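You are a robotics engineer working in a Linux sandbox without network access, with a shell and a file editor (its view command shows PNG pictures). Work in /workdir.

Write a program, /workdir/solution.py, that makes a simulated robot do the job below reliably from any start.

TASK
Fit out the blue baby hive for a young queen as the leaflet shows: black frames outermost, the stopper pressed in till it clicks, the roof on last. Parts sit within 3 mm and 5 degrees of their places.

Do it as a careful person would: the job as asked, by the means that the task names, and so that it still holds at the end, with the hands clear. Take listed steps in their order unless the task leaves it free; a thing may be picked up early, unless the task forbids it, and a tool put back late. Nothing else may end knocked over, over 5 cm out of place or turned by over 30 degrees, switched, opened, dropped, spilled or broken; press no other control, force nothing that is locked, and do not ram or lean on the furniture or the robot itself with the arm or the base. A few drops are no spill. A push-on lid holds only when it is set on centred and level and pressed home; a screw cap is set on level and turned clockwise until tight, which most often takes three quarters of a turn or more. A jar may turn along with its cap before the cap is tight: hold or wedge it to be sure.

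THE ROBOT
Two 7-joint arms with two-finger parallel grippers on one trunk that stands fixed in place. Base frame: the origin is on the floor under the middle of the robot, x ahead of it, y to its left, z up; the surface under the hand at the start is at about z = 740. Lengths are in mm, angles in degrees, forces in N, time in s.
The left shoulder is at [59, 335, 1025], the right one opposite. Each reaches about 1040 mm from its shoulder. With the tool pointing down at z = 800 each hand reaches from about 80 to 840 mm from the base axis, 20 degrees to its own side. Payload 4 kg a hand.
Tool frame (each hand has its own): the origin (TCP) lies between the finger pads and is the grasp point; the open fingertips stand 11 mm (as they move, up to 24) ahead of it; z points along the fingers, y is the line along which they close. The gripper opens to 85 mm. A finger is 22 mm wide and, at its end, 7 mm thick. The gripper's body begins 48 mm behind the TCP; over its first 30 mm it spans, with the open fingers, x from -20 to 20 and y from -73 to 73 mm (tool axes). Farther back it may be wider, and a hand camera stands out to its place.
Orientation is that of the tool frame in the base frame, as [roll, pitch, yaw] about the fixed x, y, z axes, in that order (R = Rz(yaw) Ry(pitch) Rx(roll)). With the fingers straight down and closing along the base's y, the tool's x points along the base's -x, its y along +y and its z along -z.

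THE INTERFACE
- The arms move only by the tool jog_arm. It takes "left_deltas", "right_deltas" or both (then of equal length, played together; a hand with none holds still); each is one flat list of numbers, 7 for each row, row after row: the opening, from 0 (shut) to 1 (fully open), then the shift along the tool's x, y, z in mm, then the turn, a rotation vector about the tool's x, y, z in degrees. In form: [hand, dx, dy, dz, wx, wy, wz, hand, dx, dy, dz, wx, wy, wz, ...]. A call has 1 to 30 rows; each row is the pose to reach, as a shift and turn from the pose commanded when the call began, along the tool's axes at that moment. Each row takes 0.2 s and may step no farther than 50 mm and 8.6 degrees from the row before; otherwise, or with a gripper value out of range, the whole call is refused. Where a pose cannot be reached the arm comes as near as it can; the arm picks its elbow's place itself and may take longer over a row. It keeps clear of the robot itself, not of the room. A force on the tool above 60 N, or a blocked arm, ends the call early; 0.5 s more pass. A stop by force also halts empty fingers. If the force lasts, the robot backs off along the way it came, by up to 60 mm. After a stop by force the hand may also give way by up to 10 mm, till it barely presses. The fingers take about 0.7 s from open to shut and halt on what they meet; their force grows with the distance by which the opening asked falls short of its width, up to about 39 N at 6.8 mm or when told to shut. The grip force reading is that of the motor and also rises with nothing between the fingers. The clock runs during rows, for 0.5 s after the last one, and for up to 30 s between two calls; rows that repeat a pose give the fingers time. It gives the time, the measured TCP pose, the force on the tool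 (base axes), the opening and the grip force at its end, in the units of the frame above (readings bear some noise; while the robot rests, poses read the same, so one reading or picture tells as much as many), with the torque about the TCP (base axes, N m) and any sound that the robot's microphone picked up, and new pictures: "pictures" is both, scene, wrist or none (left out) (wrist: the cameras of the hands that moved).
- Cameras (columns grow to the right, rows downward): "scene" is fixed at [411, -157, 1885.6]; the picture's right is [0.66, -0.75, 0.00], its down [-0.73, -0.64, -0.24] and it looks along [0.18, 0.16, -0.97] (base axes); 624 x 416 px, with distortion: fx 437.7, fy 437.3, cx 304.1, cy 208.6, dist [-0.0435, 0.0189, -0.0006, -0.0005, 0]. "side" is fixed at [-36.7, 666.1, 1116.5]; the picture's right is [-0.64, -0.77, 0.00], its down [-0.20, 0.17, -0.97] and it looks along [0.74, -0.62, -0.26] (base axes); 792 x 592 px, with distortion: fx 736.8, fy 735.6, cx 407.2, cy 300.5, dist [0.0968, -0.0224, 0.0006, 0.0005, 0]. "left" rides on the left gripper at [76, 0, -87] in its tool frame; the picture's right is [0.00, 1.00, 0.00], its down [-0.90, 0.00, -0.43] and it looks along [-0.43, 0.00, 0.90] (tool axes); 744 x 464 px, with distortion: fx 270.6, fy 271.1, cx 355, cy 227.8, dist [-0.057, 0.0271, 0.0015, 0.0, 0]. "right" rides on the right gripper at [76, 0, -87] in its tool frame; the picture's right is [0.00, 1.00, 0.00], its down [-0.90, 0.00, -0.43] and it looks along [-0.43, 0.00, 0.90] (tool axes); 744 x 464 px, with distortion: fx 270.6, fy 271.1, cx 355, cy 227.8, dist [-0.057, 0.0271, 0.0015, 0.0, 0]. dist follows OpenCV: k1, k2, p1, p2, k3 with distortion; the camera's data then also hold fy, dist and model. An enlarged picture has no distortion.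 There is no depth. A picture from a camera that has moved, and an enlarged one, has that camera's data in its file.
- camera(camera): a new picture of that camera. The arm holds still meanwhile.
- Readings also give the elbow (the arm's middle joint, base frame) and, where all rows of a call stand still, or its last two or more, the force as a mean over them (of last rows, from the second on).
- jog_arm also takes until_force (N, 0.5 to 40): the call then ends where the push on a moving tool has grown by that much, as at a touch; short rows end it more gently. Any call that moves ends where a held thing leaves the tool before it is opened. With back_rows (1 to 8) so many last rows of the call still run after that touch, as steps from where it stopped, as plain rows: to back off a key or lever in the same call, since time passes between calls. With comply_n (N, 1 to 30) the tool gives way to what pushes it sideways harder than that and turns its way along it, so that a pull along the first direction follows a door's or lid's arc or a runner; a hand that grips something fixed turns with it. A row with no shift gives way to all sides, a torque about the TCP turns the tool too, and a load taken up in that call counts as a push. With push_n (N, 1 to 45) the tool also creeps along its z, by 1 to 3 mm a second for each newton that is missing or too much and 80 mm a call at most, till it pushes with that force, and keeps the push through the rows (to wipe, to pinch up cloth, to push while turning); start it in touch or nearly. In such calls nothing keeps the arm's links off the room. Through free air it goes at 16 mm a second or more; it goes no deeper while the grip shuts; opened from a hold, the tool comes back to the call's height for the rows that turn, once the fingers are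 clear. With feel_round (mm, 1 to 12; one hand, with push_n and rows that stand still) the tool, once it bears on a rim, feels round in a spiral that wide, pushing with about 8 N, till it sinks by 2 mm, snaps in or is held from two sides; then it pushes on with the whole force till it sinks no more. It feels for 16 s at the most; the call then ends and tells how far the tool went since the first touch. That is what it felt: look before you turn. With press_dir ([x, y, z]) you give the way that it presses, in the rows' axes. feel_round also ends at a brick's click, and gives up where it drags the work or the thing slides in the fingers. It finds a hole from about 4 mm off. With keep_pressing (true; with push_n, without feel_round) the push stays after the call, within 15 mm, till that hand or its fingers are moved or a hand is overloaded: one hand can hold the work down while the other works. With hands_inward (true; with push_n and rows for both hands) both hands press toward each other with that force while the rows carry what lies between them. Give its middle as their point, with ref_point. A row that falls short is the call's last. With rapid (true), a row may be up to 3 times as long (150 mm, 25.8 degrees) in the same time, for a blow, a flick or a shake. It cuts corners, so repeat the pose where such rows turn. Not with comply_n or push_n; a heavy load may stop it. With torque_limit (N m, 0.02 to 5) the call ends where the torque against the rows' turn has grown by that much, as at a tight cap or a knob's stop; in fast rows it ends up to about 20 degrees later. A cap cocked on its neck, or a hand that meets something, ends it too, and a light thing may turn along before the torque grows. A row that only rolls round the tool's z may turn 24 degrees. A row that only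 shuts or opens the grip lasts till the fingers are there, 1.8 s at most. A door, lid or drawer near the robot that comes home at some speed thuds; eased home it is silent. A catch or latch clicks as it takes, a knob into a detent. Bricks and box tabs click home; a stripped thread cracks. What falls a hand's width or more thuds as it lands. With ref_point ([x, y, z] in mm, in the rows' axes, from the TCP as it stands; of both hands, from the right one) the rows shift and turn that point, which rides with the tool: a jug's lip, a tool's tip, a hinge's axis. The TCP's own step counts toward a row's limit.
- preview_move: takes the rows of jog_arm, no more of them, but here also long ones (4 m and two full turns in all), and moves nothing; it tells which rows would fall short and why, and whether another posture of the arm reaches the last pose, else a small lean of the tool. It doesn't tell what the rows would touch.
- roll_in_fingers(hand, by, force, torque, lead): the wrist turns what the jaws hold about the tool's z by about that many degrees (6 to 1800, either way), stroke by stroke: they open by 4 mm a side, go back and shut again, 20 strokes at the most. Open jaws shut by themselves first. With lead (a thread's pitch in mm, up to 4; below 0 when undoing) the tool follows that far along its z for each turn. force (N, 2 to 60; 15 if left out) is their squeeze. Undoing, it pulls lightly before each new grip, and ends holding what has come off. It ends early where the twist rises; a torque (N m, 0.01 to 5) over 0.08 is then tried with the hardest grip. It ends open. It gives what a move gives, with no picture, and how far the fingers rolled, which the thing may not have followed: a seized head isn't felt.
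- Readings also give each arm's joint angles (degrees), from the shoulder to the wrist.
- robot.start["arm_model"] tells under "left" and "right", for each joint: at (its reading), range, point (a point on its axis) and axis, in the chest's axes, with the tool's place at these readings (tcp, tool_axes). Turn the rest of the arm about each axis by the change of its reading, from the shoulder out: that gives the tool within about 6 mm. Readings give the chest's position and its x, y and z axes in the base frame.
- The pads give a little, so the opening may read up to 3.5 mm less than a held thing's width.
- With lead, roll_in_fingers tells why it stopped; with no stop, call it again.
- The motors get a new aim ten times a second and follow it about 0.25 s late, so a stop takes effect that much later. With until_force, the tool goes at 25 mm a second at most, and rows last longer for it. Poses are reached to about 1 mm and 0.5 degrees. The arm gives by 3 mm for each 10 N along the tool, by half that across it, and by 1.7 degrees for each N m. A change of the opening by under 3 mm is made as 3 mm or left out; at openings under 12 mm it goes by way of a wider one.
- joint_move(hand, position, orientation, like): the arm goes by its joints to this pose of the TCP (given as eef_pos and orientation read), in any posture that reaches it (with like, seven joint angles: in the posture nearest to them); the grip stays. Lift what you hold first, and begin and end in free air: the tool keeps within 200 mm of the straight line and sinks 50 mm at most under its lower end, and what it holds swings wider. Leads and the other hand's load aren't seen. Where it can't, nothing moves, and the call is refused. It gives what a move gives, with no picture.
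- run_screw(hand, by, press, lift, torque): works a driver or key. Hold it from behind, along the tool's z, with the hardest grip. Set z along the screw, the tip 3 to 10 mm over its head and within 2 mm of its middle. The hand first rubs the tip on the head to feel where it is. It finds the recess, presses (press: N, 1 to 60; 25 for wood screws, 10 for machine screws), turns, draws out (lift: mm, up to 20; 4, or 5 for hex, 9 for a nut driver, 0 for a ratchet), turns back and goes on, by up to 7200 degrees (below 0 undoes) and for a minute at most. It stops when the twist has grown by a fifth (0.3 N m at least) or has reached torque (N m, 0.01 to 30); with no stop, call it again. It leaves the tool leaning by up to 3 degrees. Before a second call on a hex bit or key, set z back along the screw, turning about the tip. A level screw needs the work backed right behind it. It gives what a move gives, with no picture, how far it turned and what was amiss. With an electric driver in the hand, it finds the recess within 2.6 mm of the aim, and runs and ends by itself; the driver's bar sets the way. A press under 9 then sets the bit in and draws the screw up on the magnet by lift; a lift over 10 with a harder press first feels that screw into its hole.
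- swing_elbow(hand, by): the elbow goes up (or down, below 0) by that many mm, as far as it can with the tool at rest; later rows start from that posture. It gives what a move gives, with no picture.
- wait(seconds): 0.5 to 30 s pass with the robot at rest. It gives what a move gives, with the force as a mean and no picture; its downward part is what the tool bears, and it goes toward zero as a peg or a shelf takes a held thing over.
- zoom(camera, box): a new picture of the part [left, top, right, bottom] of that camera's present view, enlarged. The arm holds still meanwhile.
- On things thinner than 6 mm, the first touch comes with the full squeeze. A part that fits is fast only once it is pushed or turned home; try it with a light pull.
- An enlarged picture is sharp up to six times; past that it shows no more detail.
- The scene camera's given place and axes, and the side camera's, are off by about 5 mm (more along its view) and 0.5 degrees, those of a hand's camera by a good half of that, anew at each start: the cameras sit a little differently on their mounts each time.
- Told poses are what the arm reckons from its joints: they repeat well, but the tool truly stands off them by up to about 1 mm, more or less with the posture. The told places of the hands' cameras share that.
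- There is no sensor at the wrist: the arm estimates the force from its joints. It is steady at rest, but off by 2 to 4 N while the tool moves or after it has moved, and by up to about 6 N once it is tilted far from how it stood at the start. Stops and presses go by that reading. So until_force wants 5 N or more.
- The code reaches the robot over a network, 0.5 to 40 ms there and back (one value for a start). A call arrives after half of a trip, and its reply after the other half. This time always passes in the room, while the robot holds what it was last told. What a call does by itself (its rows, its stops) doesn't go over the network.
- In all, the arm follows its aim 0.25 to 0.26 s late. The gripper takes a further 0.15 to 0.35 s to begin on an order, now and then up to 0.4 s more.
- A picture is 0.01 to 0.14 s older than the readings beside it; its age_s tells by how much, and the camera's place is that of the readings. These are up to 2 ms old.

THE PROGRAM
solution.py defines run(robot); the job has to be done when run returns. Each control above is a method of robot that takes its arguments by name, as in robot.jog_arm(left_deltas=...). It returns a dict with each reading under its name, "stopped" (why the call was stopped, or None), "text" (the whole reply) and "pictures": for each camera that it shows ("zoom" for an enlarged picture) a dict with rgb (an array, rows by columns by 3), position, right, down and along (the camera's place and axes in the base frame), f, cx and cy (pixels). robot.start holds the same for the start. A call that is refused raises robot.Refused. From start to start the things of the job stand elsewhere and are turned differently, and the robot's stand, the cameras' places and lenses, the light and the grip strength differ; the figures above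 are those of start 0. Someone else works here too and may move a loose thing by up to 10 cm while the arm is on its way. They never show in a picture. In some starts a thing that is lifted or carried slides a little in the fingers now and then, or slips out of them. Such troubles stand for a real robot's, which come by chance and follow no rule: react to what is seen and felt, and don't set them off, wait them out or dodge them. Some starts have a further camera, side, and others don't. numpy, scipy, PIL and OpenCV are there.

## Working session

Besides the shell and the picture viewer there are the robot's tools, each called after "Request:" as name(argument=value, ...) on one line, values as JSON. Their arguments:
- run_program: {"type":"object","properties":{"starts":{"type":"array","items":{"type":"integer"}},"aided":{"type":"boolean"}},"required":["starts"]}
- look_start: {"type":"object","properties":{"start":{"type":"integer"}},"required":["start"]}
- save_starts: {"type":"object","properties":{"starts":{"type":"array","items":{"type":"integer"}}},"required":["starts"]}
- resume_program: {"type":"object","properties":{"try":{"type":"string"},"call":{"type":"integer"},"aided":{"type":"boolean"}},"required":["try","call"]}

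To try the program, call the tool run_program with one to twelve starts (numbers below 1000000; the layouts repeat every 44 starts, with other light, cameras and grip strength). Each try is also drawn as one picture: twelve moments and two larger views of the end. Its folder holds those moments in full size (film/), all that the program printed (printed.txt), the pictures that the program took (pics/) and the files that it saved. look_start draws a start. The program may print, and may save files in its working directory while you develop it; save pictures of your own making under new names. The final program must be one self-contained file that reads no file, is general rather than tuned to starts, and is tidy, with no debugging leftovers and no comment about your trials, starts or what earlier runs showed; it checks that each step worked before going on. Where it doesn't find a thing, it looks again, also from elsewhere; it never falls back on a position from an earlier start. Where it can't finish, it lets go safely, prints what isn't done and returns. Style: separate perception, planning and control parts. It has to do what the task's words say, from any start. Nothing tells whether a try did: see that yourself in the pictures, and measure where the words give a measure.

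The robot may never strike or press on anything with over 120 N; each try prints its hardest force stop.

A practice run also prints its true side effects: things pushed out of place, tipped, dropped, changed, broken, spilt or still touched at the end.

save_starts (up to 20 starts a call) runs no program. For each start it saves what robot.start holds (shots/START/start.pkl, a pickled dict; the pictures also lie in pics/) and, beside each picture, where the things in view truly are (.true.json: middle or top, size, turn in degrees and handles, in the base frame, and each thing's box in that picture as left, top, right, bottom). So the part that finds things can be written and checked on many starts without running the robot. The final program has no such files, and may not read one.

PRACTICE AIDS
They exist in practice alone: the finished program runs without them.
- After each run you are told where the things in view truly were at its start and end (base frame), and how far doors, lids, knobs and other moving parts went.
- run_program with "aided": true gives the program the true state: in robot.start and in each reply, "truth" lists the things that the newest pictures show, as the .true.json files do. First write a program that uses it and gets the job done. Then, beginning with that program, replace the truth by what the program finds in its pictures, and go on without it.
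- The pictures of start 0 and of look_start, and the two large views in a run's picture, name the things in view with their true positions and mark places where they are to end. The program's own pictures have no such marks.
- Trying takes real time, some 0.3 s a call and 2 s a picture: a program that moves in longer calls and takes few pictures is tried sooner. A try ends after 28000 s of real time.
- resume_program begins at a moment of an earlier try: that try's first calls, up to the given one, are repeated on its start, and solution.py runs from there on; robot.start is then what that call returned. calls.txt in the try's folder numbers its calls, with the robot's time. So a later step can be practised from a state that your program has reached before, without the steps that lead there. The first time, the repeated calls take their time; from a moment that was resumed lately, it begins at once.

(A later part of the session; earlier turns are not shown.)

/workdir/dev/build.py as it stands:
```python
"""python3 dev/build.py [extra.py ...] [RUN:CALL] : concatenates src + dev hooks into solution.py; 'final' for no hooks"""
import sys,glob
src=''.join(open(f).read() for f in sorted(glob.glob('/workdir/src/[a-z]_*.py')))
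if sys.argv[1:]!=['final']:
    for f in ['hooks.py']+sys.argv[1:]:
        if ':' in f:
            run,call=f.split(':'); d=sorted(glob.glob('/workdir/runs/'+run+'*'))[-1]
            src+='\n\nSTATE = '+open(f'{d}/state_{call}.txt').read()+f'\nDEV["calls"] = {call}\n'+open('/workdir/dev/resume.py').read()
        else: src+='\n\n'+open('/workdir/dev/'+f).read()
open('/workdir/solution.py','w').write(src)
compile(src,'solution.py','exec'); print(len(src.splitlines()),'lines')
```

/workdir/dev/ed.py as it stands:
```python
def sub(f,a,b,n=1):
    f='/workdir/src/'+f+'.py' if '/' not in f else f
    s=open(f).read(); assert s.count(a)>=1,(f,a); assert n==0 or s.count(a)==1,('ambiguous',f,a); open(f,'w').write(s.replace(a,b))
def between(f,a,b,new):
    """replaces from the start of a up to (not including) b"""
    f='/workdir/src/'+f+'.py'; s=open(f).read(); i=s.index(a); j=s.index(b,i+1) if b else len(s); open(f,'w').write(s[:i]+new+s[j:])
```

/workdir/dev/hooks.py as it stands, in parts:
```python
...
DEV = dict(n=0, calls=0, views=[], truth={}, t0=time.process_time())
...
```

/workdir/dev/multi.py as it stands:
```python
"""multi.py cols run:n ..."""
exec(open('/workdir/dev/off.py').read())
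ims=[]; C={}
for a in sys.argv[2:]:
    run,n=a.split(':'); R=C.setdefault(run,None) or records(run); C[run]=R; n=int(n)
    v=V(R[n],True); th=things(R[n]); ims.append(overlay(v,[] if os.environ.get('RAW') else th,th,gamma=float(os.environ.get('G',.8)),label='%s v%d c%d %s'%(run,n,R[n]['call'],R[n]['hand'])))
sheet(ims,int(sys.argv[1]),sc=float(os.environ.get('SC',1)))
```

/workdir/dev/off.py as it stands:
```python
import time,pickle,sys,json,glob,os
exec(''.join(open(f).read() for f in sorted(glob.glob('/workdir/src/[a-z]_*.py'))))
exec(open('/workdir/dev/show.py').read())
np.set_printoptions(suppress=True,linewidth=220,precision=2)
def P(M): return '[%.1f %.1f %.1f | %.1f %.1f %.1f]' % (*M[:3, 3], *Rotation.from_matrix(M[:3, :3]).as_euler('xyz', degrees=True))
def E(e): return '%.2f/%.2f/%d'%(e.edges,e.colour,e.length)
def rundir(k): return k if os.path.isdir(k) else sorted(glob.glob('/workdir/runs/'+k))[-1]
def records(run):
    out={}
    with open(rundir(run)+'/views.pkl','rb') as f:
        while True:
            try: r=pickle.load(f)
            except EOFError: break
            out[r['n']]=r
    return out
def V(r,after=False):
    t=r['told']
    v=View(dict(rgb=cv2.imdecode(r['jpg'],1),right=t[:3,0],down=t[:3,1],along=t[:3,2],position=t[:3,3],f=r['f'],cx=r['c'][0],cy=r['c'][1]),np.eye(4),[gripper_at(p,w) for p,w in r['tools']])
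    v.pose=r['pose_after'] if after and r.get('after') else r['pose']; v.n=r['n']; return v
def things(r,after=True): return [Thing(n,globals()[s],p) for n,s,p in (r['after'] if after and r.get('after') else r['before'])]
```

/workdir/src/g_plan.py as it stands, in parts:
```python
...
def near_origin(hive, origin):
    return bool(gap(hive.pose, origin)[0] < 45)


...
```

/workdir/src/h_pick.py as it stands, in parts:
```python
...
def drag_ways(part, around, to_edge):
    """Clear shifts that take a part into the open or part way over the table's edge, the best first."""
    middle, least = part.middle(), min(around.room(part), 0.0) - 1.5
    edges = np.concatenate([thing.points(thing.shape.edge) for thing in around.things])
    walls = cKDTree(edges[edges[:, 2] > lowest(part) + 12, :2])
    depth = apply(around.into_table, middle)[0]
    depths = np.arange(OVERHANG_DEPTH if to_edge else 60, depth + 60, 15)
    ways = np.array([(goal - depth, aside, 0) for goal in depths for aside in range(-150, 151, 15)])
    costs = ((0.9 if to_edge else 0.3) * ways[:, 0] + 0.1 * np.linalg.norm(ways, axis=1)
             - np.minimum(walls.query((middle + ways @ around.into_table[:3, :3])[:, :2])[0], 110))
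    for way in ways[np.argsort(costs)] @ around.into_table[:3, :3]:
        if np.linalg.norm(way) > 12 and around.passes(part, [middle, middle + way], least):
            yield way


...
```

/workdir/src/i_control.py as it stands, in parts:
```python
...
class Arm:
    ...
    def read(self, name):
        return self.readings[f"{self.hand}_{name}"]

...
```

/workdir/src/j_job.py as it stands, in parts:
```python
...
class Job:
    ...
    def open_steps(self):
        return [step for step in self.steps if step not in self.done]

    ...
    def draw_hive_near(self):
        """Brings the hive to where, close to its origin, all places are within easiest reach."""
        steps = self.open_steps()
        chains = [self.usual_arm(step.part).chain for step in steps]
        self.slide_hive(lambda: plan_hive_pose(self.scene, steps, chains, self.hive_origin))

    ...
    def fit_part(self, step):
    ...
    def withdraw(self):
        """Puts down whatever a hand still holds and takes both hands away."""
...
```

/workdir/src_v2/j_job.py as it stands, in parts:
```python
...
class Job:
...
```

```bash
cd /workdir && cat src/e_hunt.py; sed -n 1,400p src/d_vision.py
```

```text
def colour_bins(rgb):
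    """The cell of each pixel in a table of two colour ratios and brightness."""
    logs = np.log(np.asarray(rgb, np.float32) + 8)
    values = ((logs[..., 0] - logs[..., 1] + 2.4) / 0.05, (logs[..., 2] - logs[..., 1] + 3.0) / 0.07,
              (logs.max(-1) - 2.0) / 0.35)
    return np.ravel_multi_index([value.astype(int) for value in values], COLOUR_TABLE, mode="clip")


def colour_shares(bins, blur):
    """How often each cell of the colour table is met, smoothed."""
    counts = np.bincount(bins, minlength=np.prod(COLOUR_TABLE)).reshape(COLOUR_TABLE)
    return gaussian_filter(counts / max(len(bins), 1), blur, mode="nearest").ravel()


def joined(first, second):
    return [np.concatenate(pair) for pair in zip(first, second)]


class Backdrop:
    """A view at half its size, with the known thing that each pixel shows and its depth."""

    FAR = 2000.0

    def __init__(self, view, things):
        self.view = view
        image = cv2.pyrDown(view.image)
        self.bins, self.edges = colour_bins(image), np.dstack(edge_directions(image))
        grid = np.stack(np.meshgrid(*(np.arange(1.0, size, 4) for size in view.size)), -1)
        rays = np.dstack([(grid - view.principal) / view.focal, np.ones(grid.shape[:2])])
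        far = apply(view.pose, self.FAR * rays.reshape(-1, 3))
        fronts = np.array([np.zeros(len(far))] + [
            thing.shape.front(apply(inv(thing.pose), far), apply(inv(thing.pose), view.eye), -0.5)
            for thing in things + view.grippers])
        self.labels, self.depth = (
            cv2.resize(layer.reshape(grid.shape[:2]).astype(np.float32), image.shape[1::-1],
                       interpolation=cv2.INTER_NEAREST)
            for layer in (fronts.argmax(0), self.FAR * (1 - fronts.max(0))))
        self.depth[[0, -1]] = self.depth[:, [0, -1]] = 0

    def cells(self, local):
        """The pixel of each point (camera axes, along axis 1), and whether it lies in the open."""
        rows, columns = self.depth.shape
        depth = np.maximum(local[:, 2], 1)
        scale = np.float32(self.view.focal / 2) / depth
        x, y = (np.clip(local[:, axis] * scale + np.float32(self.view.principal[axis] / 2 + 0.5),
                        0, size - 1).astype(np.int32) for axis, size in enumerate((columns, rows)))
        cells = y * columns + x
        return cells, depth < self.depth.ravel()[cells] + 2


class Hunt:
    """The search for a part that may lie in any pose.

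    A pose scores by covering pixels that look more like the part than like what is known
    to be there, and by laying its outline along edges. Poses are rotations and middles.
    """

    def __init__(self, views, thing, others, palette):
        self.thing, self.random = thing, np.random.default_rng(3)
        self.backdrops = [Backdrop(view, others) for view in views]
        self._sample(thing.shape, list(palette))
        own = np.array([colour_shares(np.concatenate(bins), (1.0, 1.0, 1.5)) for bins in palette.values()])
        bins = np.concatenate([backdrop.bins.ravel() for backdrop in self.backdrops])
        labels = np.concatenate([backdrop.labels.ravel() for backdrop in self.backdrops])
        usual = np.zeros(len(bins))
        for label in np.unique(labels):
            region = labels == label
            usual[region] = colour_shares(bins[region], (1.0, 1.0, 1.0))[bins[region]]
        gains = np.clip(np.log((own[:, bins] + 2e-5) / (usual + 2e-5)) / 2, -1, 1).astype(np.float32)
        self.gains = np.split(gains, len(views), axis=1)

    def _sample(self, shape, colours):
        """Picks points on faces and edges, and weighs them for each direction of view."""
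        faces = np.flatnonzero(np.isin(shape.face_colour, colours))[:160]
        edges = np.flatnonzero(~shape.concave | shape.drawn)
        edges = edges[self.random.permutation(len(edges))[:200]]
        self.classes = np.array([colours.index(colour) for colour in shape.face_colour[faces]])
        self.faces, self.edges = ((points - shape.centre).T.astype(np.float32)
                                  for points in (shape.face[faces], shape.edge[edges]))
        self.tangents = shape.tangent[edges].T.astype(np.float32)
        self.directions = unit(self.random.normal(size=(400, 3)))
        self.face_weights, self.edge_weights = [], []
        for direction in self.directions:
            eye = shape.centre + 400 * direction
            facing = np.maximum(shape.face_normal[faces] @ direction, 0)
            first, second = shape.first[edges] @ direction, shape.second[edges] @ direction
            kind = np.where(first * second < 0, 1.0, 0.4 * shape.sharp[edges] + 0.7 * shape.drawn[edges])
            foreshortening = np.linalg.norm(np.cross(shape.tangent[edges], direction), axis=1)
            self.face_weights.append(facing * ~shape.hides(shape.face[faces], eye))
            self.edge_weights.append(kind * foreshortening * ~shape.hides(shape.edge[edges], eye))
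        self.face_weights, self.edge_weights = (
            np.float32(weights / np.sum(weights, 1).mean())
            for weights in (self.face_weights, self.edge_weights))

    def score(self, rotations, middles, blur=None):
        """Scores poses by colour and, given a blur in mm, by edges too."""
        total = np.zeros(len(middles))
        for backdrop, gains in zip(self.backdrops, self.gains):
            back = inv(backdrop.view.pose)
            turns, places = np.float32(back[:3, :3] @ rotations), np.float32(apply(back, middles))
            towards_eye = -np.einsum("mij,mi->mj", turns, unit(places))
            aspect = (towards_eye @ self.directions.T).argmax(1)
            cells, seen = backdrop.cells(turns @ self.faces + places[:, :, None])
            total += (gains[self.classes, cells] * seen * self.face_weights[aspect]).sum(1)
            if blur is None:
                continue
            pixels = max(0.6, blur * backdrop.view.focal / 2 / np.median(places[:, 2]))
            edges = cv2.GaussianBlur(backdrop.edges, (0, 0), pixels).reshape(-1, 2) * pixels ** 0.5
            local, along = turns @ self.edges + places[:, :, None], turns @ self.tangents
            cells, seen = backdrop.cells(local)
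            x, y = (along[:, axis] * local[:, 2] - along[:, 2] * local[:, axis] for axis in (0, 1))
            match = (edges[cells, 0] * (y * y - x * x) - edges[cells, 1] * 2 * x * y) / (x * x + y * y + 1)
            total += 2 * ((match - 0.08) * seen * self.edge_weights[aspect]).sum(1)
        return total / len(self.backdrops)

    def _above_table(self, rotations, middles):
        shape = self.thing.shape
        feet = middles[:, 2] + (rotations[:, 2] @ (shape.corners - shape.centre).T).min(1)
        return middles + np.outer(np.maximum(TABLE_Z - feet, 0), UP)

    def _seeds(self, low, high, count):
        """Random poses round the points of a box that have the part's colours in the views."""
        points = self.random.uniform(low, high, (200000, 3))
        votes = np.zeros(len(points))
        for backdrop, gains in zip(self.backdrops, self.gains):
            cells, seen = backdrop.cells(apply(inv(backdrop.view.pose), points))
            votes += gains.max(0)[cells] * seen
        chances = np.exp(8 * votes / len(self.backdrops))
        points = points[self.random.choice(len(points), count, p=chances / chances.sum())]
        rotations = Rotation.random(count, random_state=self.random).as_matrix()
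        level = np.c_[self.random.normal(0, 0.12, (count // 4, 2)), self.random.uniform(0, 7, count // 4)]
        rotations[:count // 4] = Rotation.from_euler("xyz", level).as_matrix()
        within = self.faces.T[self.random.integers(self.faces.shape[1], size=count)]
        return rotations, self._above_table(rotations, points - 0.7 * np.einsum("mij,mj->mi", rotations, within))

    def _climb(self, rotations, middles, reaches, brood=24):
        """Improves each pose on its own by random changes of the given sizes in mm."""
        rows = np.arange(len(middles)) * brood
        for reach in reaches:
            changes = self.random.normal(size=(len(rows) * brood, 6)) * reach
            changes *= self.random.random(changes.shape) < 0.6
            changes[rows] = 0
            turns = Rotation.from_rotvec(changes[:, 3:] * 1.6 / self.thing.shape.radius).as_matrix()
            rotations = np.repeat(rotations, brood, axis=0) @ turns
            middles = self._above_table(rotations, np.repeat(middles, brood, axis=0) + changes[:, :3])
            scores = self.score(rotations, middles, blur=reach / 2)
            best = rows + scores.reshape(-1, brood).argmax(1)
            rotations, middles = rotations[best], middles[best]
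        order = np.argsort(-scores[best])
        return rotations[order], middles[order]

    def _distinct(self, rotations, middles, count):
        """The first poses that differ from each other."""
        twins = np.array([twin[:3, :3] for twin in self.thing.twins()])
        kept = []
        for index, (rotation, middle) in enumerate(zip(rotations, middles)):
            alike = np.einsum("kij,tij->kt", rotations[kept], rotation @ twins).max(1) > 2.85
            near = np.linalg.norm(middles[kept] - middle, axis=1) < 0.2 * self.thing.shape.radius
            if len(kept) < count and not (alike & near).any():
                kept.append(index)
        return rotations[kept], middles[kept]

    def _scattered(self, hints, count=25):
        """Poses round each of the hints."""
        rotations = np.repeat([hint[:3, :3] for hint in hints], count, axis=0)
        middles = np.repeat([apply(hint, self.thing.shape.centre) for hint in hints], count, axis=0)
        changes = self.random.normal(size=(len(middles), 6)) * (18, 18, 6, 5, 5, 10)
        return Rotation.from_rotvec(changes[:, 3:], degrees=True).as_matrix() @ rotations, middles + changes[:, :3]

    def _flipped(self, rotations, middles):
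        """Poses turned by right angles in all ways about the middle of the part's surface."""
        flips, offset = Rotation.create_group("O").as_matrix(), self.faces.mean(1)
        flipped = (rotations[:, None] @ flips).reshape(-1, 3, 3)
        return flipped, np.repeat(middles + rotations @ offset, len(flips), axis=0) - flipped @ offset

    def guesses(self, low, high, hints, count=8):
        """The most likely poses of the part within a box or near one of the hints."""
        rotations, middles = self._seeds(low, high, 60000)
        scores = np.concatenate([self.score(rotations[first:first + 5000], middles[first:first + 5000])
                                 for first in range(0, len(middles), 5000)])
        best = np.argsort(-scores)[:2000]
        poses = joined(self._distinct(rotations[best], middles[best], 200), self._scattered(hints))
        coarse = self.thing.shape.radius / 8
        rotations, middles = self._distinct(*self._climb(*poses, np.geomspace(coarse, coarse / 2, 8)), 40)
        poses = joined((rotations, middles), self._flipped(rotations[:4], middles[:4]))
        poses = self._climb(*self._distinct(*poses, 120), np.geomspace(coarse / 1.5, 1, 14))
        return [pose(rotation, middle - rotation @ self.thing.shape.centre)
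                for rotation, middle in zip(*self._distinct(*poses, count))]

    def rate(self, thing):
        return self.score(thing.pose[None, :3, :3], thing.middle()[None], blur=0.5)[0]


# ======================================================================
# Perception
# ======================================================================

# Ranges of log(red / green), log(blue / green) and brightness.
COLOURS = {
    "blue": ((-1.4, -0.1), (-0.08, 0.8), (15, 255)),
    "green": ((-2.5, -0.25), (-2.0, -0.1), (5, 255)),
    "red": ((0.65, 3.0), (-1.2, 0.4), (30, 255)),
    "orange": ((0.42, 1.1), (-3.0, -0.3), (45, 255)),
    "yellow": ((0.0, 0.4), (-3.0, -0.85), (45, 255)),
    "brown": ((0.3, 1.2), (-1.4, -0.05), (20, 220)),
    "wood": ((0.08, 0.55), (-1.5, -0.25), (45, 255)),
    "cream": ((-0.1, 0.2), (-0.6, 0.04), (60, 255)),
    "white": ((-0.16, 0.18), (-0.28, 0.12), (70, 255)),
    "grey": ((-0.14, 0.16), (-0.16, 0.16), (55, 255)),
    "black": ((-0.45, 0.65), (-0.7, 0.55), (0, 100)),
}
COLOUR_TABLE = (96, 58, 11)

# How far a pose may be off, along and about the thing's x, y and z.
STANDING = (4.0, 4.0, 1.0, 1.5, 1.5, 4.0)
ROUGHLY = (4.0, 4.0, 4.0, 1.0, 1.0, 4.0)
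SETTLED = (2.0, 2.0, 2.5, 1.5, 1.5, 2.0)
SEATED = (1.0, 1.0, 0.3, 0.7, 0.7, 1.5)
NUDGED = (1.5, 1.5, 0.5, 0.15, 0.15, 0.7)
SHOVED = (8.0, 8.0, 0.5, 0.15, 0.15, 4.0)
FALLEN = (2.5, 2.5, 2.5, 4.0, 4.0, 4.0)
TABLE_EDGE = (8.0, 0.1, 0.1, 0.01, 0.01, 2.5)
VIEW_SLACK = (0.8, 0.8, 0.8, 0.3, 0.3, 0.3)


def colour_match(rgb, colour):
    """How well pixels fit a named colour, from 0 to 1."""
    logs = np.log(np.asarray(rgb, np.float32) + 8)
    values = (logs[..., 0] - logs[..., 1], logs[..., 2] - logs[..., 1], rgb.max(-1))
    miss = sum((np.maximum(np.maximum(low - value, value - high), 0) / scale) ** 2
               for value, (low, high), scale in zip(values, COLOURS[colour], (0.07, 0.1, 25)))
    return np.exp(-miss)


def camera_pose(picture):
    axes = np.c_[picture["right"], picture["down"], picture["along"]]
    return pose(nearest_rotation(axes), picture["position"])


class View:
    """An undistorted picture, its camera's pose, and the grippers as they stood."""

    def __init__(self, picture, correction, grippers):
        self.image = picture["rgb"].astype(np.float32)
        self.size = np.array(self.image.shape[1::-1])
        self.told = camera_pose(picture)
        self.pose = self.told @ correction
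        self.focal = picture["f"]
        self.principal = np.array([picture["cx"], picture["cy"]])
        self.grippers = grippers

    @property
    def eye(self):
        return self.pose[:3, 3]

    def pixels(self, local):
        return local[..., :2] / np.maximum(local[..., 2:], 1.0) * self.focal + self.principal

    def project(self, points):
        return self.pixels(apply(inv(self.pose), points))

    def sample(self, pixels):
        return cv2.remap(self.image, pixels.astype(np.float32), None, cv2.INTER_LINEAR,
                         borderMode=cv2.BORDER_REPLICATE)

    def sees(self, points, things):
        """Which points lie in the picture with none of the things before them."""
        local = apply(inv(self.pose), points)
        pixels = self.pixels(local)
        seen = (local[:, 2] > 20) & (pixels > 4).all(1) & (pixels < self.size - 5).all(1)
        for thing in list(things) + self.grippers:
            index, back = np.flatnonzero(seen), inv(thing.pose)
            skin = -1.0 if thing in self.grippers else 0.15
            seen[index] = ~thing.shape.hides(apply(back, points[index]), apply(back, self.eye), skin)
        return seen


class Outline:
    """The edges of one thing that one view should show."""

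    def __init__(self, view, thing, others, most=700):
        self.view, self.thing = view, thing
        shape = thing.shape
        rays = unit(apply(inv(thing.pose), view.eye) - shape.edge)
        first, second = (rays * shape.first).sum(1), (rays * shape.second).sum(1)
        border = (first * second < 0) & ~shape.concave
        crease = (np.minimum(first, second) > 0.08) & shape.sharp & ~shape.concave
        across = abs((rays * shape.tangent).sum(1)) < 0.97
        index = np.flatnonzero((border | crease | shape.concave) & across)
        blockers = [thing] + [other for other in others if other is not thing]
        index = index[view.sees(thing.points(shape.edge[index]), blockers)]
        self.length = len(index) * shape.spacing
        if len(index) > most:
            index = index[np.linspace(0, len(index) - 1, most).astype(int)]
        self.points, self.tangents = shape.edge[index], shape.tangent[index]
        self.outward = unit(shape.first + shape.second)[index]
        self.colours = np.where(border[index], shape.edge_colour[index], "")
        bevel = (shape.first * shape.second).sum(1) > 0.5
        weights = np.where(shape.concave | bevel, 0.25, 0.6)
        self.weights = np.where(border | shape.drawn, 1.0, weights)[index]

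    def linearise(self):
        """Projects the points; finds how they move along their normals in the picture."""
        view = self.view
        to_camera = inv(view.pose) @ self.thing.pose
        local = apply(to_camera, self.points)
        self.pixels = view.pixels(local)
        along = unit(view.pixels(apply(to_camera, self.points + 0.1 * self.tangents)) - self.pixels)
        normals = along[:, ::-1] * (-1, 1)
        outward = view.pixels(apply(to_camera, self.points + 0.1 * self.outward)) - self.pixels
        self.normals = normals * np.where((normals * outward).sum(1) < 0, -1, 1)[:, None]
        depth = local[:, 2:]
        slope = np.c_[self.normals, -(self.normals * local[:, :2]).sum(1, keepdims=True) / depth]
        slope *= view.focal / depth
        own = slope @ to_camera[:3, :3]
        arms = self.points - self.thing.shape.centre
        self.jacobian = np.c_[own, np.radians(np.cross(arms, own))]
        self.scale = view.focal / np.median(depth)

    def scan(self, reach):
        """Strength and exact offset of the picture's edges within reach pixels of each point."""
        offsets = np.arange(-reach - 4, reach + 5.0)
        line = self.pixels[:, None] + offsets[:, None] * self.normals[:, None]
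        along = self.normals[:, None, ::-1] * (-1, 1)
        profile = sum(self.view.sample(line + step * along) for step in (-2.4, -1.2, 0, 1.2, 2.4)) / 5
        slope = np.linalg.norm(profile[:, 4:-2] - profile[:, 2:-4], axis=2)
        before, here, after = slope[:, :-2], slope[:, 1:-1], slope[:, 2:]
        contrast = here / (profile[:, 4:-4].mean(2) + 45)
        strength = np.where((here >= before) & (here > after), contrast ** 2 / (contrast ** 2 + 0.008), 0)
        for colour in set(self.colours) - {""}:
            rows = self.colours == colour
            strength[rows] *= 0.35 + 0.65 * colour_match(profile[rows, 1:-7], colour)
        exact = 0.5 * (before - after) / np.minimum(before - 2 * here + after, -1e-6)
        return strength, offsets[4:-4] + np.clip(exact, -0.5, 0.5)

    def nearest(self, millimetres):
        """Strength and offset of the most likely edge near each point, and the reach used."""
        reach = max(2, round(millimetres * self.scale))
        strength, offsets = self.scan(reach)
        best = (strength * np.exp(-(offsets / reach) ** 2)).argmax(1)
        rows = np.arange(len(best))
        return strength[rows, best], offsets[rows, best], reach


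def outlines(views, thing, others, most=700):
    found = [Outline(view, thing, others, most) for view in views]
    return [outline for outline in found if len(outline.points) >= 4]


def nudge(thing, twist):
    """Shifts a thing along its own axes and turns it about its middle."""
    middle = shift(*thing.shape.centre)
    thing.pose = thing.pose @ middle @ from_twist(twist) @ inv(middle)


def snap(views, thing, others, spread, crowd=1500):
    """Moves a thing, by up to about twice the spread, to where its edges fit best."""
    spread = np.asarray(spread, float)
    parts = outlines(views, thing, others, most=220)
    if not parts:
        return
    scans = []
    for part in parts:
        part.linearise()
        reach = int(np.clip(2.2 * np.linalg.norm(part.jacobian * spread, axis=1).max(), 4, 110))
        scans.append((part.scan(reach)[0].astype(np.float32), reach))
    total = sum(part.weights.sum() for part in parts)
    random = np.random.default_rng(1)
    tries = random.normal(size=(crowd, 6))
    tries[0] = 0
    extent = max(spread[:3].max(), np.radians(spread[3:].max()) * thing.shape.radius * 0.6)
    for share in (0.3, 0.2, 0.13, 0.08, 0.05):
        score = -0.006 * (tries ** 2).sum(1)
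        for part, (strength, reach) in zip(parts, scans):
            blur = max(0.8, share * extent * part.scale)
            table = cv2.dilate(strength, np.ones((1, 2 * round(blur * 0.7) + 1), np.uint8))
            table = cv2.GaussianBlur(table, (2 * round(2 * blur) + 1, 1), 0.7 * blur)
            table = np.pad(table, ((0, 0), (1, 1)))
            columns = np.rint((tries * spread) @ part.jacobian.T).astype(int) + reach + 1
            score += table[np.arange(len(table)), np.clip(columns, 0, 2 * reach + 2)] @ part.weights / total
        best = tries[np.argsort(-score)[:crowd // 30]]
        tries = np.repeat(best, 30, axis=0) + share * random.normal(size=(30 * len(best), 6))
        tries[::30] = best
    nudge(thing, best[0] * spread)


def refine(views, thing, others, spread):
    """Least squares fit of a thing to the edges close to its own."""
    parts = outlines(views, thing, others)
    prior, moved = 1 / np.square(spread), np.zeros(6)
    for millimetres in (1.5, 1.2, 1.0, 0.8, 0.8):
        normal, gradient = np.diag(prior), -prior * moved
        for part in parts:
            part.linearise()
            strength, offsets, reach = part.nearest(millimetres)
            weights = 0.6 * part.weights * strength / (1 + (offsets / max(0.7, reach / 3.5)) ** 2) ** 2
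            normal += part.jacobian.T @ (part.jacobian * weights[:, None])
            gradient += part.jacobian.T @ (weights * offsets)
        step = np.linalg.solve(normal, gradient)
        moved += step
        nudge(thing, step)


@dataclass
class Evidence:
    """How well a thing's pose is borne out: by edges, by colour, and by how many mm of edge."""
    edges: float
    colour: float
    length: float

    @property
    def score(self):
        return self.edges * (0.25 + 0.75 * self.colour) * min(1.0, self.length / 60)

    @property
    def identifies(self):
        """Whether it tells the thing from others of its shape."""
        return self.edges > 0.42 and self.colour > 0.5 and self.length > 30

    @property
    def confirms(self):
        """Whether it is enough for a thing that is known to be there."""
        return self.identifies or self.edges > 0.62 and self.colour > 0.2 and self.length > 60

    @property
    def proves(self):
        """Whether it is enough for a thing that was free to take any pose."""
        return self.confirms and self.edges > 0.52


def face_colours(views, thing, others):
    """The pixels that show a thing's faces, under the name of each face's colour."""
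    points, colours = thing.points(thing.shape.face), thing.shape.face_colour
    for view in views:
        seen = view.sees(points, [thing] + [other for other in others if other is not thing])
        for colour in set(colours[seen]):
            yield colour, view.sample(view.project(points[seen & (colours == colour)])[None])[0]


def evidence(views, thing, others):
    parts = outlines(views, thing, others)
    found = total = 0.0
    for part in parts:
        part.linearise()
        strength, offsets, _ = part.nearest(1.0)
        found += part.weights @ (strength * (abs(offsets) < max(1.1, 0.55 * part.scale)))
        total += part.weights.sum()
    matches = [match for colour, rgb in face_colours(views, thing, others) if colour
               for match in colour_match(rgb, colour)]
    return Evidence(found / max(total, 1e-9), float(np.mean(matches)) if matches else 1.0,
                    sum(part.length for part in parts))


def fit(views, thing, others, *spreads):
    """Fits one thing at its present pose and within each spread round it; keeps the best."""
    start, trials = thing.pose, []
    for spread in (None, *spreads):
        thing.pose = start
        if spread is not None:
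            snap(views, thing, others, spread)
            snap(views, thing, others, np.minimum(spread, (1.5, 1.5, 1.5, 2, 2, 2)))
        refine(views, thing, others, spreads[0] if spread is None else spread)
        trials.append((evidence(views, thing, others), thing.pose))
    proof, thing.pose = max(trials, key=lambda trial: trial[0].score)
    return proof


def fit_loosely(views, thing, others):
    """Fits a fallen thing to views from many postures, which disagree by a millimetre or so."""
    fit(views, thing, others, FALLEN)
    proofs = []
    for view in views:
        shifted = thing.at(thing.pose)
        snap([view], shifted, others, VIEW_SLACK, crowd=150)
        refine([view], shifted, others, VIEW_SLACK)
        proofs.append(astuple(evidence([view], shifted, others)))
    edges, colours, lengths = np.transpose(proofs)
    shares = lengths / max(lengths.sum(), 1e-9)
    return Evidence(edges @ shares, colours @ shares, lengths.sum())


def edge_directions(image):
    """Cosine and sine of twice the direction across a picture's edges; zero where it is flat."""
    level = image.mean(2, keepdims=True) + 45
    dx, dy = (cv2.Sobel(image, cv2.CV_32F, *order) / level / 4 for order in ((1, 0), (0, 1)))
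    xx, yy, xy = (dx * dx).sum(2), (dy * dy).sum(2), (dx * dy).sum(2)
    return [part / (xx + yy + 0.02) for part in (xx - yy, 2 * xy)]


class PlanView:
    """A view redrawn as seen from straight above, true at one height."""

    STEP = 2.0

    def __init__(self, view, height, region):
        (x0, x1), (y0, y1) = region
        xs, ys = np.arange(x0, x1, self.STEP), np.arange(y0, y1, self.STEP)
        self.grid = np.stack([*np.meshgrid(xs, ys), np.full((len(ys), len(xs)), height)], -1)
        coarse = self.grid[::4, ::4]
        seen = view.sees(coarse.reshape(-1, 3), []).reshape(coarse.shape[:2]).astype(np.float32)
        self.seen = cv2.resize(seen, (len(xs), len(ys)))
        self.image = view.sample(view.project(self.grid))
        self.edges = [self.seen * part for part in edge_directions(self.image)]

    def correlate(self, image, points, weights):
        cells = np.rint(points[:, :2] / self.STEP).astype(int)
        half = abs(cells).max() + 1
        kernel = np.zeros((2 * half + 1, 2 * half + 1), np.float32)
        np.add.at(kernel, (cells[:, 1] + half, cells[:, 0] + half), weights)
        return cv2.filter2D(image, -1, kernel / len(points), borderType=cv2.BORDER_CONSTANT)


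def top_pattern(shape, rest):
    """Edges and face points at the height that shows most of a resting shape from above."""
    eye = apply(inv(rest), UP * 1e4)
    edge, tangent = apply(rest, shape.edge), shape.tangent @ rest[:3, :3].T
    shown = ~shape.hides(shape.edge, eye, -0.0) | ~shape.hides(apply(inv(rest), edge + UP), eye)
    shown &= shape.sharp & (abs(tangent[:, 2]) < 0.6)
    heights = edge[shown, 2]
    height = max(heights, key=lambda z: (abs(heights - z) < 2).sum() + z / 2)
    shown &= abs(edge[:, 2] - height) < 4
    low, high = edge[shown].min(0), edge[shown].max(0)
    cells = np.random.default_rng(2).uniform(low, high, (1500, 3))
    cells[:, 2] = height - 1
    local = apply(inv(rest), cells)
    inside = (shape.distance(local) < 0) & (shape.distance(apply(inv(rest), cells + 6 * UP)) > 0)
    colours = list(shape.edge_colour[shown])
    return height, edge[shown], tangent[shown], cells[inside], max(set(colours), key=colours.count)


def candidates(view, shape, rest, region, yaw_range, count):
    """Likely poses of a shape that rests as given, shifted and turned within a region."""
    height, edge, tangent, face, colour = top_pattern(shape, rest)
    plan = PlanView(view, height, region)
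    coloured = (colour_match(plan.image, colour) * plan.seen).astype(np.float32)
    edges = [cv2.GaussianBlur(part, (0, 0), 0.9) for part in plan.edges]
    span = np.linalg.norm(edge[:, :2], axis=1).max()
    best, best_yaw = np.zeros(plan.seen.shape), np.zeros(plan.seen.shape)
    for yaw in np.arange(0, yaw_range, min(12.0, np.degrees(4.0 / span))):
        points = apply(turn("z", yaw), edge)
        doubled = 2 * (np.arctan2(tangent[:, 1], tangent[:, 0]) + np.radians(yaw + 90))
        score = (plan.correlate(edges[0], points, np.cos(doubled))
                 + plan.correlate(edges[1], points, np.sin(doubled)))
        score = np.maximum(score + 0.1, 0) * (0.1 + plan.correlate(coloured, apply(turn("z", yaw), face), 1))
        best_yaw[score > best] = yaw
        best = np.maximum(best, score)
    poses = []
    for _ in range(count):
        row, column = np.unravel_index(best.argmax(), best.shape)
        poses.append(upright(*plan.grid[row, column, :2], 0, best_yaw[row, column]) @ rest)
        best[max(row - 4, 0):row + 5, max(column - 4, 0):column + 5] = 0
    return poses


def best_match(views, thing, guesses, others, spread):
    """The pose near one of the guesses that the views bear out best, or None."""
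    trials = [thing.at(guess) for guess in guesses]
    others = [other for other in others if other is not thing]
    scored = [(fit(views, trial, others, spread), trial) for trial in trials]
    for proof, trial in sorted(scored, key=lambda pair: -pair[0].score):
        if proof.identifies and not overlaps(trial, others):
            return trial.pose
    return None


def mount_error(sightings, hive):
    """How a hand camera sits off its told place, from the hive as seen in several views.

    A sighting is the camera's told pose and the hive's pose in that camera. Also sets the hive.
    """
    middle, start = shift(*hive.shape.centre), hive.pose

    def hive_pose(values):
        level = upright(*start[:2, 3], TABLE_Z, yaw_of(start))
        return level @ from_twist(values[6:])

    def residuals(values):
        back = inv(hive_pose(values) @ middle)
        misses = [to_twist(back @ told @ from_twist(values[:6]) @ seen @ middle)
                  / (0.6, 0.6, 0.6, 0.2, 0.2, 0.2) for told, seen in sightings]
        return np.r_[np.ravel(misses), values / (2.5, 2.5, 3.5, 0.3, 0.3, 0.3, 50, 50, 0.7, 0.1, 0.1, 20)]

    values = least_squares(residuals, np.zeros(12), loss="soft_l1").x
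    hive.pose = hive_pose(values)
    return from_twist(values[:6])
```

```bash
cd /workdir && python3 dev/multi.py 2 020_start0:138 020_start0:139 020_start0:140 020_start0:141 && cat runs/020_start0/calls.txt | sed -n 75,82p | cut -c1-200; ls runs/020_start0 | head -50
```

```text
75 167.6 s jog_arm
76 169.5 s jog_arm
77 173.9 s jog_arm
78 175.9 s jog_arm
79 180.2 s jog_arm
80 181.1 s jog_arm
81 183.1 s jog_arm
82 184.0 s jog_arm
calls.txt
film
film.png
hunts.pkl
log.txt
pics
plans.pkl
printed.txt
solution.py
state_1065.txt
state_1084.txt
state_109.txt
state_1202.txt
state_129.txt
state_1324.txt
state_1446.txt
state_285.txt
state_358.txt
state_387.txt
state_502.txt
state_513.txt
state_549.txt
state_579.txt
state_591.txt
state_60.txt
state_622.txt
state_640.txt
state_741.txt
state_778.txt
state_78.txt
state_792.txt
state_911.txt
state_949.txt
state_968.txt
views.pkl
```

View /workdir/m.png

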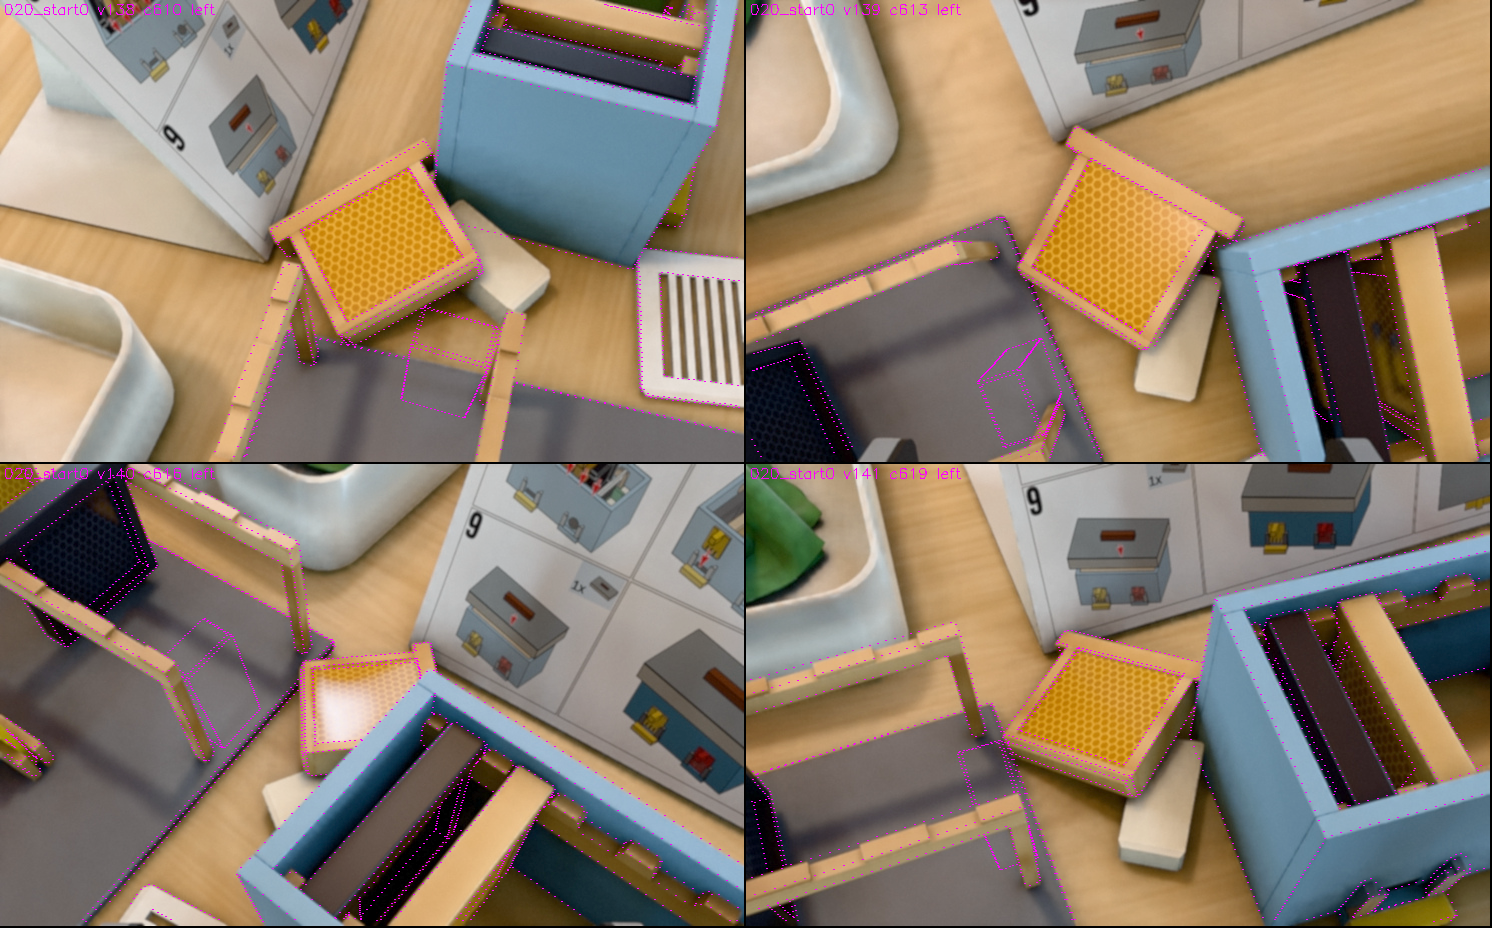

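```bash
cd /workdir && cat > /tmp/e1.py <<'EOF'
exec(open('/workdir/dev/ed.py').read())
sub('h_pick',"depths = np.arange(OVERHANG_DEPTH if to_edge else 60, depth + 60, 15)","depths = np.r_[np.arange(OVERHANG_DEPTH if to_edge else 60, depth, 15), depth]")
EOF
python3 /tmp/e1.py; cat > dev/x_one.py <<'EOF'
DEV['tail'] = 2500
def experiment(s):
    try:
        step = s.open_steps()[0]
        s.fit_part(step); print('! RECOVERED', step.part.name)
        if not near_origin(s.scene.hive, s.hive_origin): Job.draw_hive_near(s)
    except (Trouble, s.robot.Refused) as t: print('! FAILED', t)
    s.withdraw()
EOF
python3 dev/build.py trace.py x_one.py 020_start0:78; python3 -c "
st=eval(open('/workdir/runs/020_start0/state_78.txt').read()); print(st['done'], [p is None for p in st['poses']], [s[0] for s in st['seen']])"
```

```text
2714 lines
[] [False, False, False, False, False, False, False, True, False, False, False, False, False, False, False, False] [7]
```

Request:
resume_program(try="020_start0", call=78, aided=true)

```text
start 0: the program ran to its end; ended at 838 s after 266 calls; force stops 0; side effects: none; picture: runs/021_start0/film.png
truly, at the start (base frame, mm): baby hive middle [741.0, -49.0, 797.0], turned -99.0 degrees; queen excluder middle [592.0, 346.0, 796.0], turned -86.0 degrees; feeder middle [586.0, 415.0, 796.0], turned -86.0 degrees; fondant block middle [643.0, 196.0, 784.0], turned -86.0 degrees; entrance slide middle [630.0, 278.0, 774.0], turned -86.0 degrees; fondant block middle [573.0, 191.0, 784.0], turned -86.0 degrees; vent slide middle [560.0, 272.0, 774.0], turned -86.0 degrees; foundation frame middle [749.0, 365.0, 800.0], turned -86.0 degrees; comb frame middle [745.0, 415.0, 800.0], turned -86.0 degrees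; comb frame middle [756.0, 265.0, 800.0], turned -86.0 degrees; comb frame middle [760.0, 215.0, 800.0], turned -86.0 degrees; foundation frame middle [752.0, 315.0, 800.0], turned -86.0 degrees; inner cover middle [591.0, -344.0, 759.0], turned -85.0 degrees; hive roof middle [751.0, -354.0, 777.0], turned -85.0 degrees; feed hole stopper middle [605.0, -494.0, 757.0], turned -85.0 degrees; comb board middle [675.0, 309.0, 787.0], turned -86.0 degrees
truly, at the end (base frame, mm): baby hive middle [704.0, -51.0, 797.0], turned -90.0 degrees; queen excluder middle [519.0, 68.0, 742.0], turned 10.0 degrees; feeder middle [586.0, 415.0, 796.0], turned -86.0 degrees; fondant block middle [645.0, 197.0, 784.0], turned -86.0 degrees; entrance slide middle [630.0, 278.0, 774.0], turned -86.0 degrees; fondant block middle [575.0, 222.0, 770.0], turned -87.0 degrees; vent slide middle [557.0, 311.0, 774.0], turned -86.0 degrees; foundation frame middle [749.0, 365.0, 800.0], turned -86.0 degrees; comb frame middle [745.0, 415.0, 800.0], turned -86.0 degrees; comb frame middle [756.0, 265.0, 800.0], turned -86.0 degrees; comb frame middle [760.0, 215.0, 800.0], turned -86.0 degrees; foundation frame middle [752.0, 315.0, 800.0], turned -86.0 degrees; inner cover middle [591.0, -344.0, 759.0], turned -85.0 degrees; hive roof middle [751.0, -354.0, 777.0], turned -85.0 degrees; feed hole stopper middle [605.0, -494.0, 757.0], turned -85.0 degrees; comb board middle [675.0, 309.0, 787.0], turned -86.0 degrees
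! located c112 v10 queen excluder [591.  97. 743.] lean 89 err 1.2 tilt 90
! plan None
! drag c118 ('L', '[593.2 98.2 771.3 | 180.0 -30.0 0.0]', array([-72., -30.,  -0.])) 4s
! located c150 v20 queen excluder [520.  67. 742.] lean 90 err 1.3 tilt 90
! plan R any w4.0 ax0 cost 8.1 skew0 open18
! take_up failed c171
! plan R any w4.0 ax0 cost 8.6 skew0 open18
! take_up failed c192
! plan R any w4.0 ax0 cost 9.0 skew0 open18
! take_up failed c213
! plan R any w4.0 ax0 cost 9.1 skew0 open18
! take_up failed c234
! plan R any w4.0 ax0 cost 9.5 skew0 open18
! take_up failed c255
! plan L any w4.0 ax0 cost 7.0 skew0 open18
! take_up failed c278
! plan L any w4.0 ax0 cost 7.4 skew0 open18
! take_up failed c299
! plan L any w4.0 ax0 cost 8.1 skew0 open18
! take_up failed c320
! plan L any w4.0 ax0 cost 8.3 skew0 open18
! take_up failed c341
! c341 the queen excluder could not be picked up
! FAILED the queen excluder could not be picked up
```

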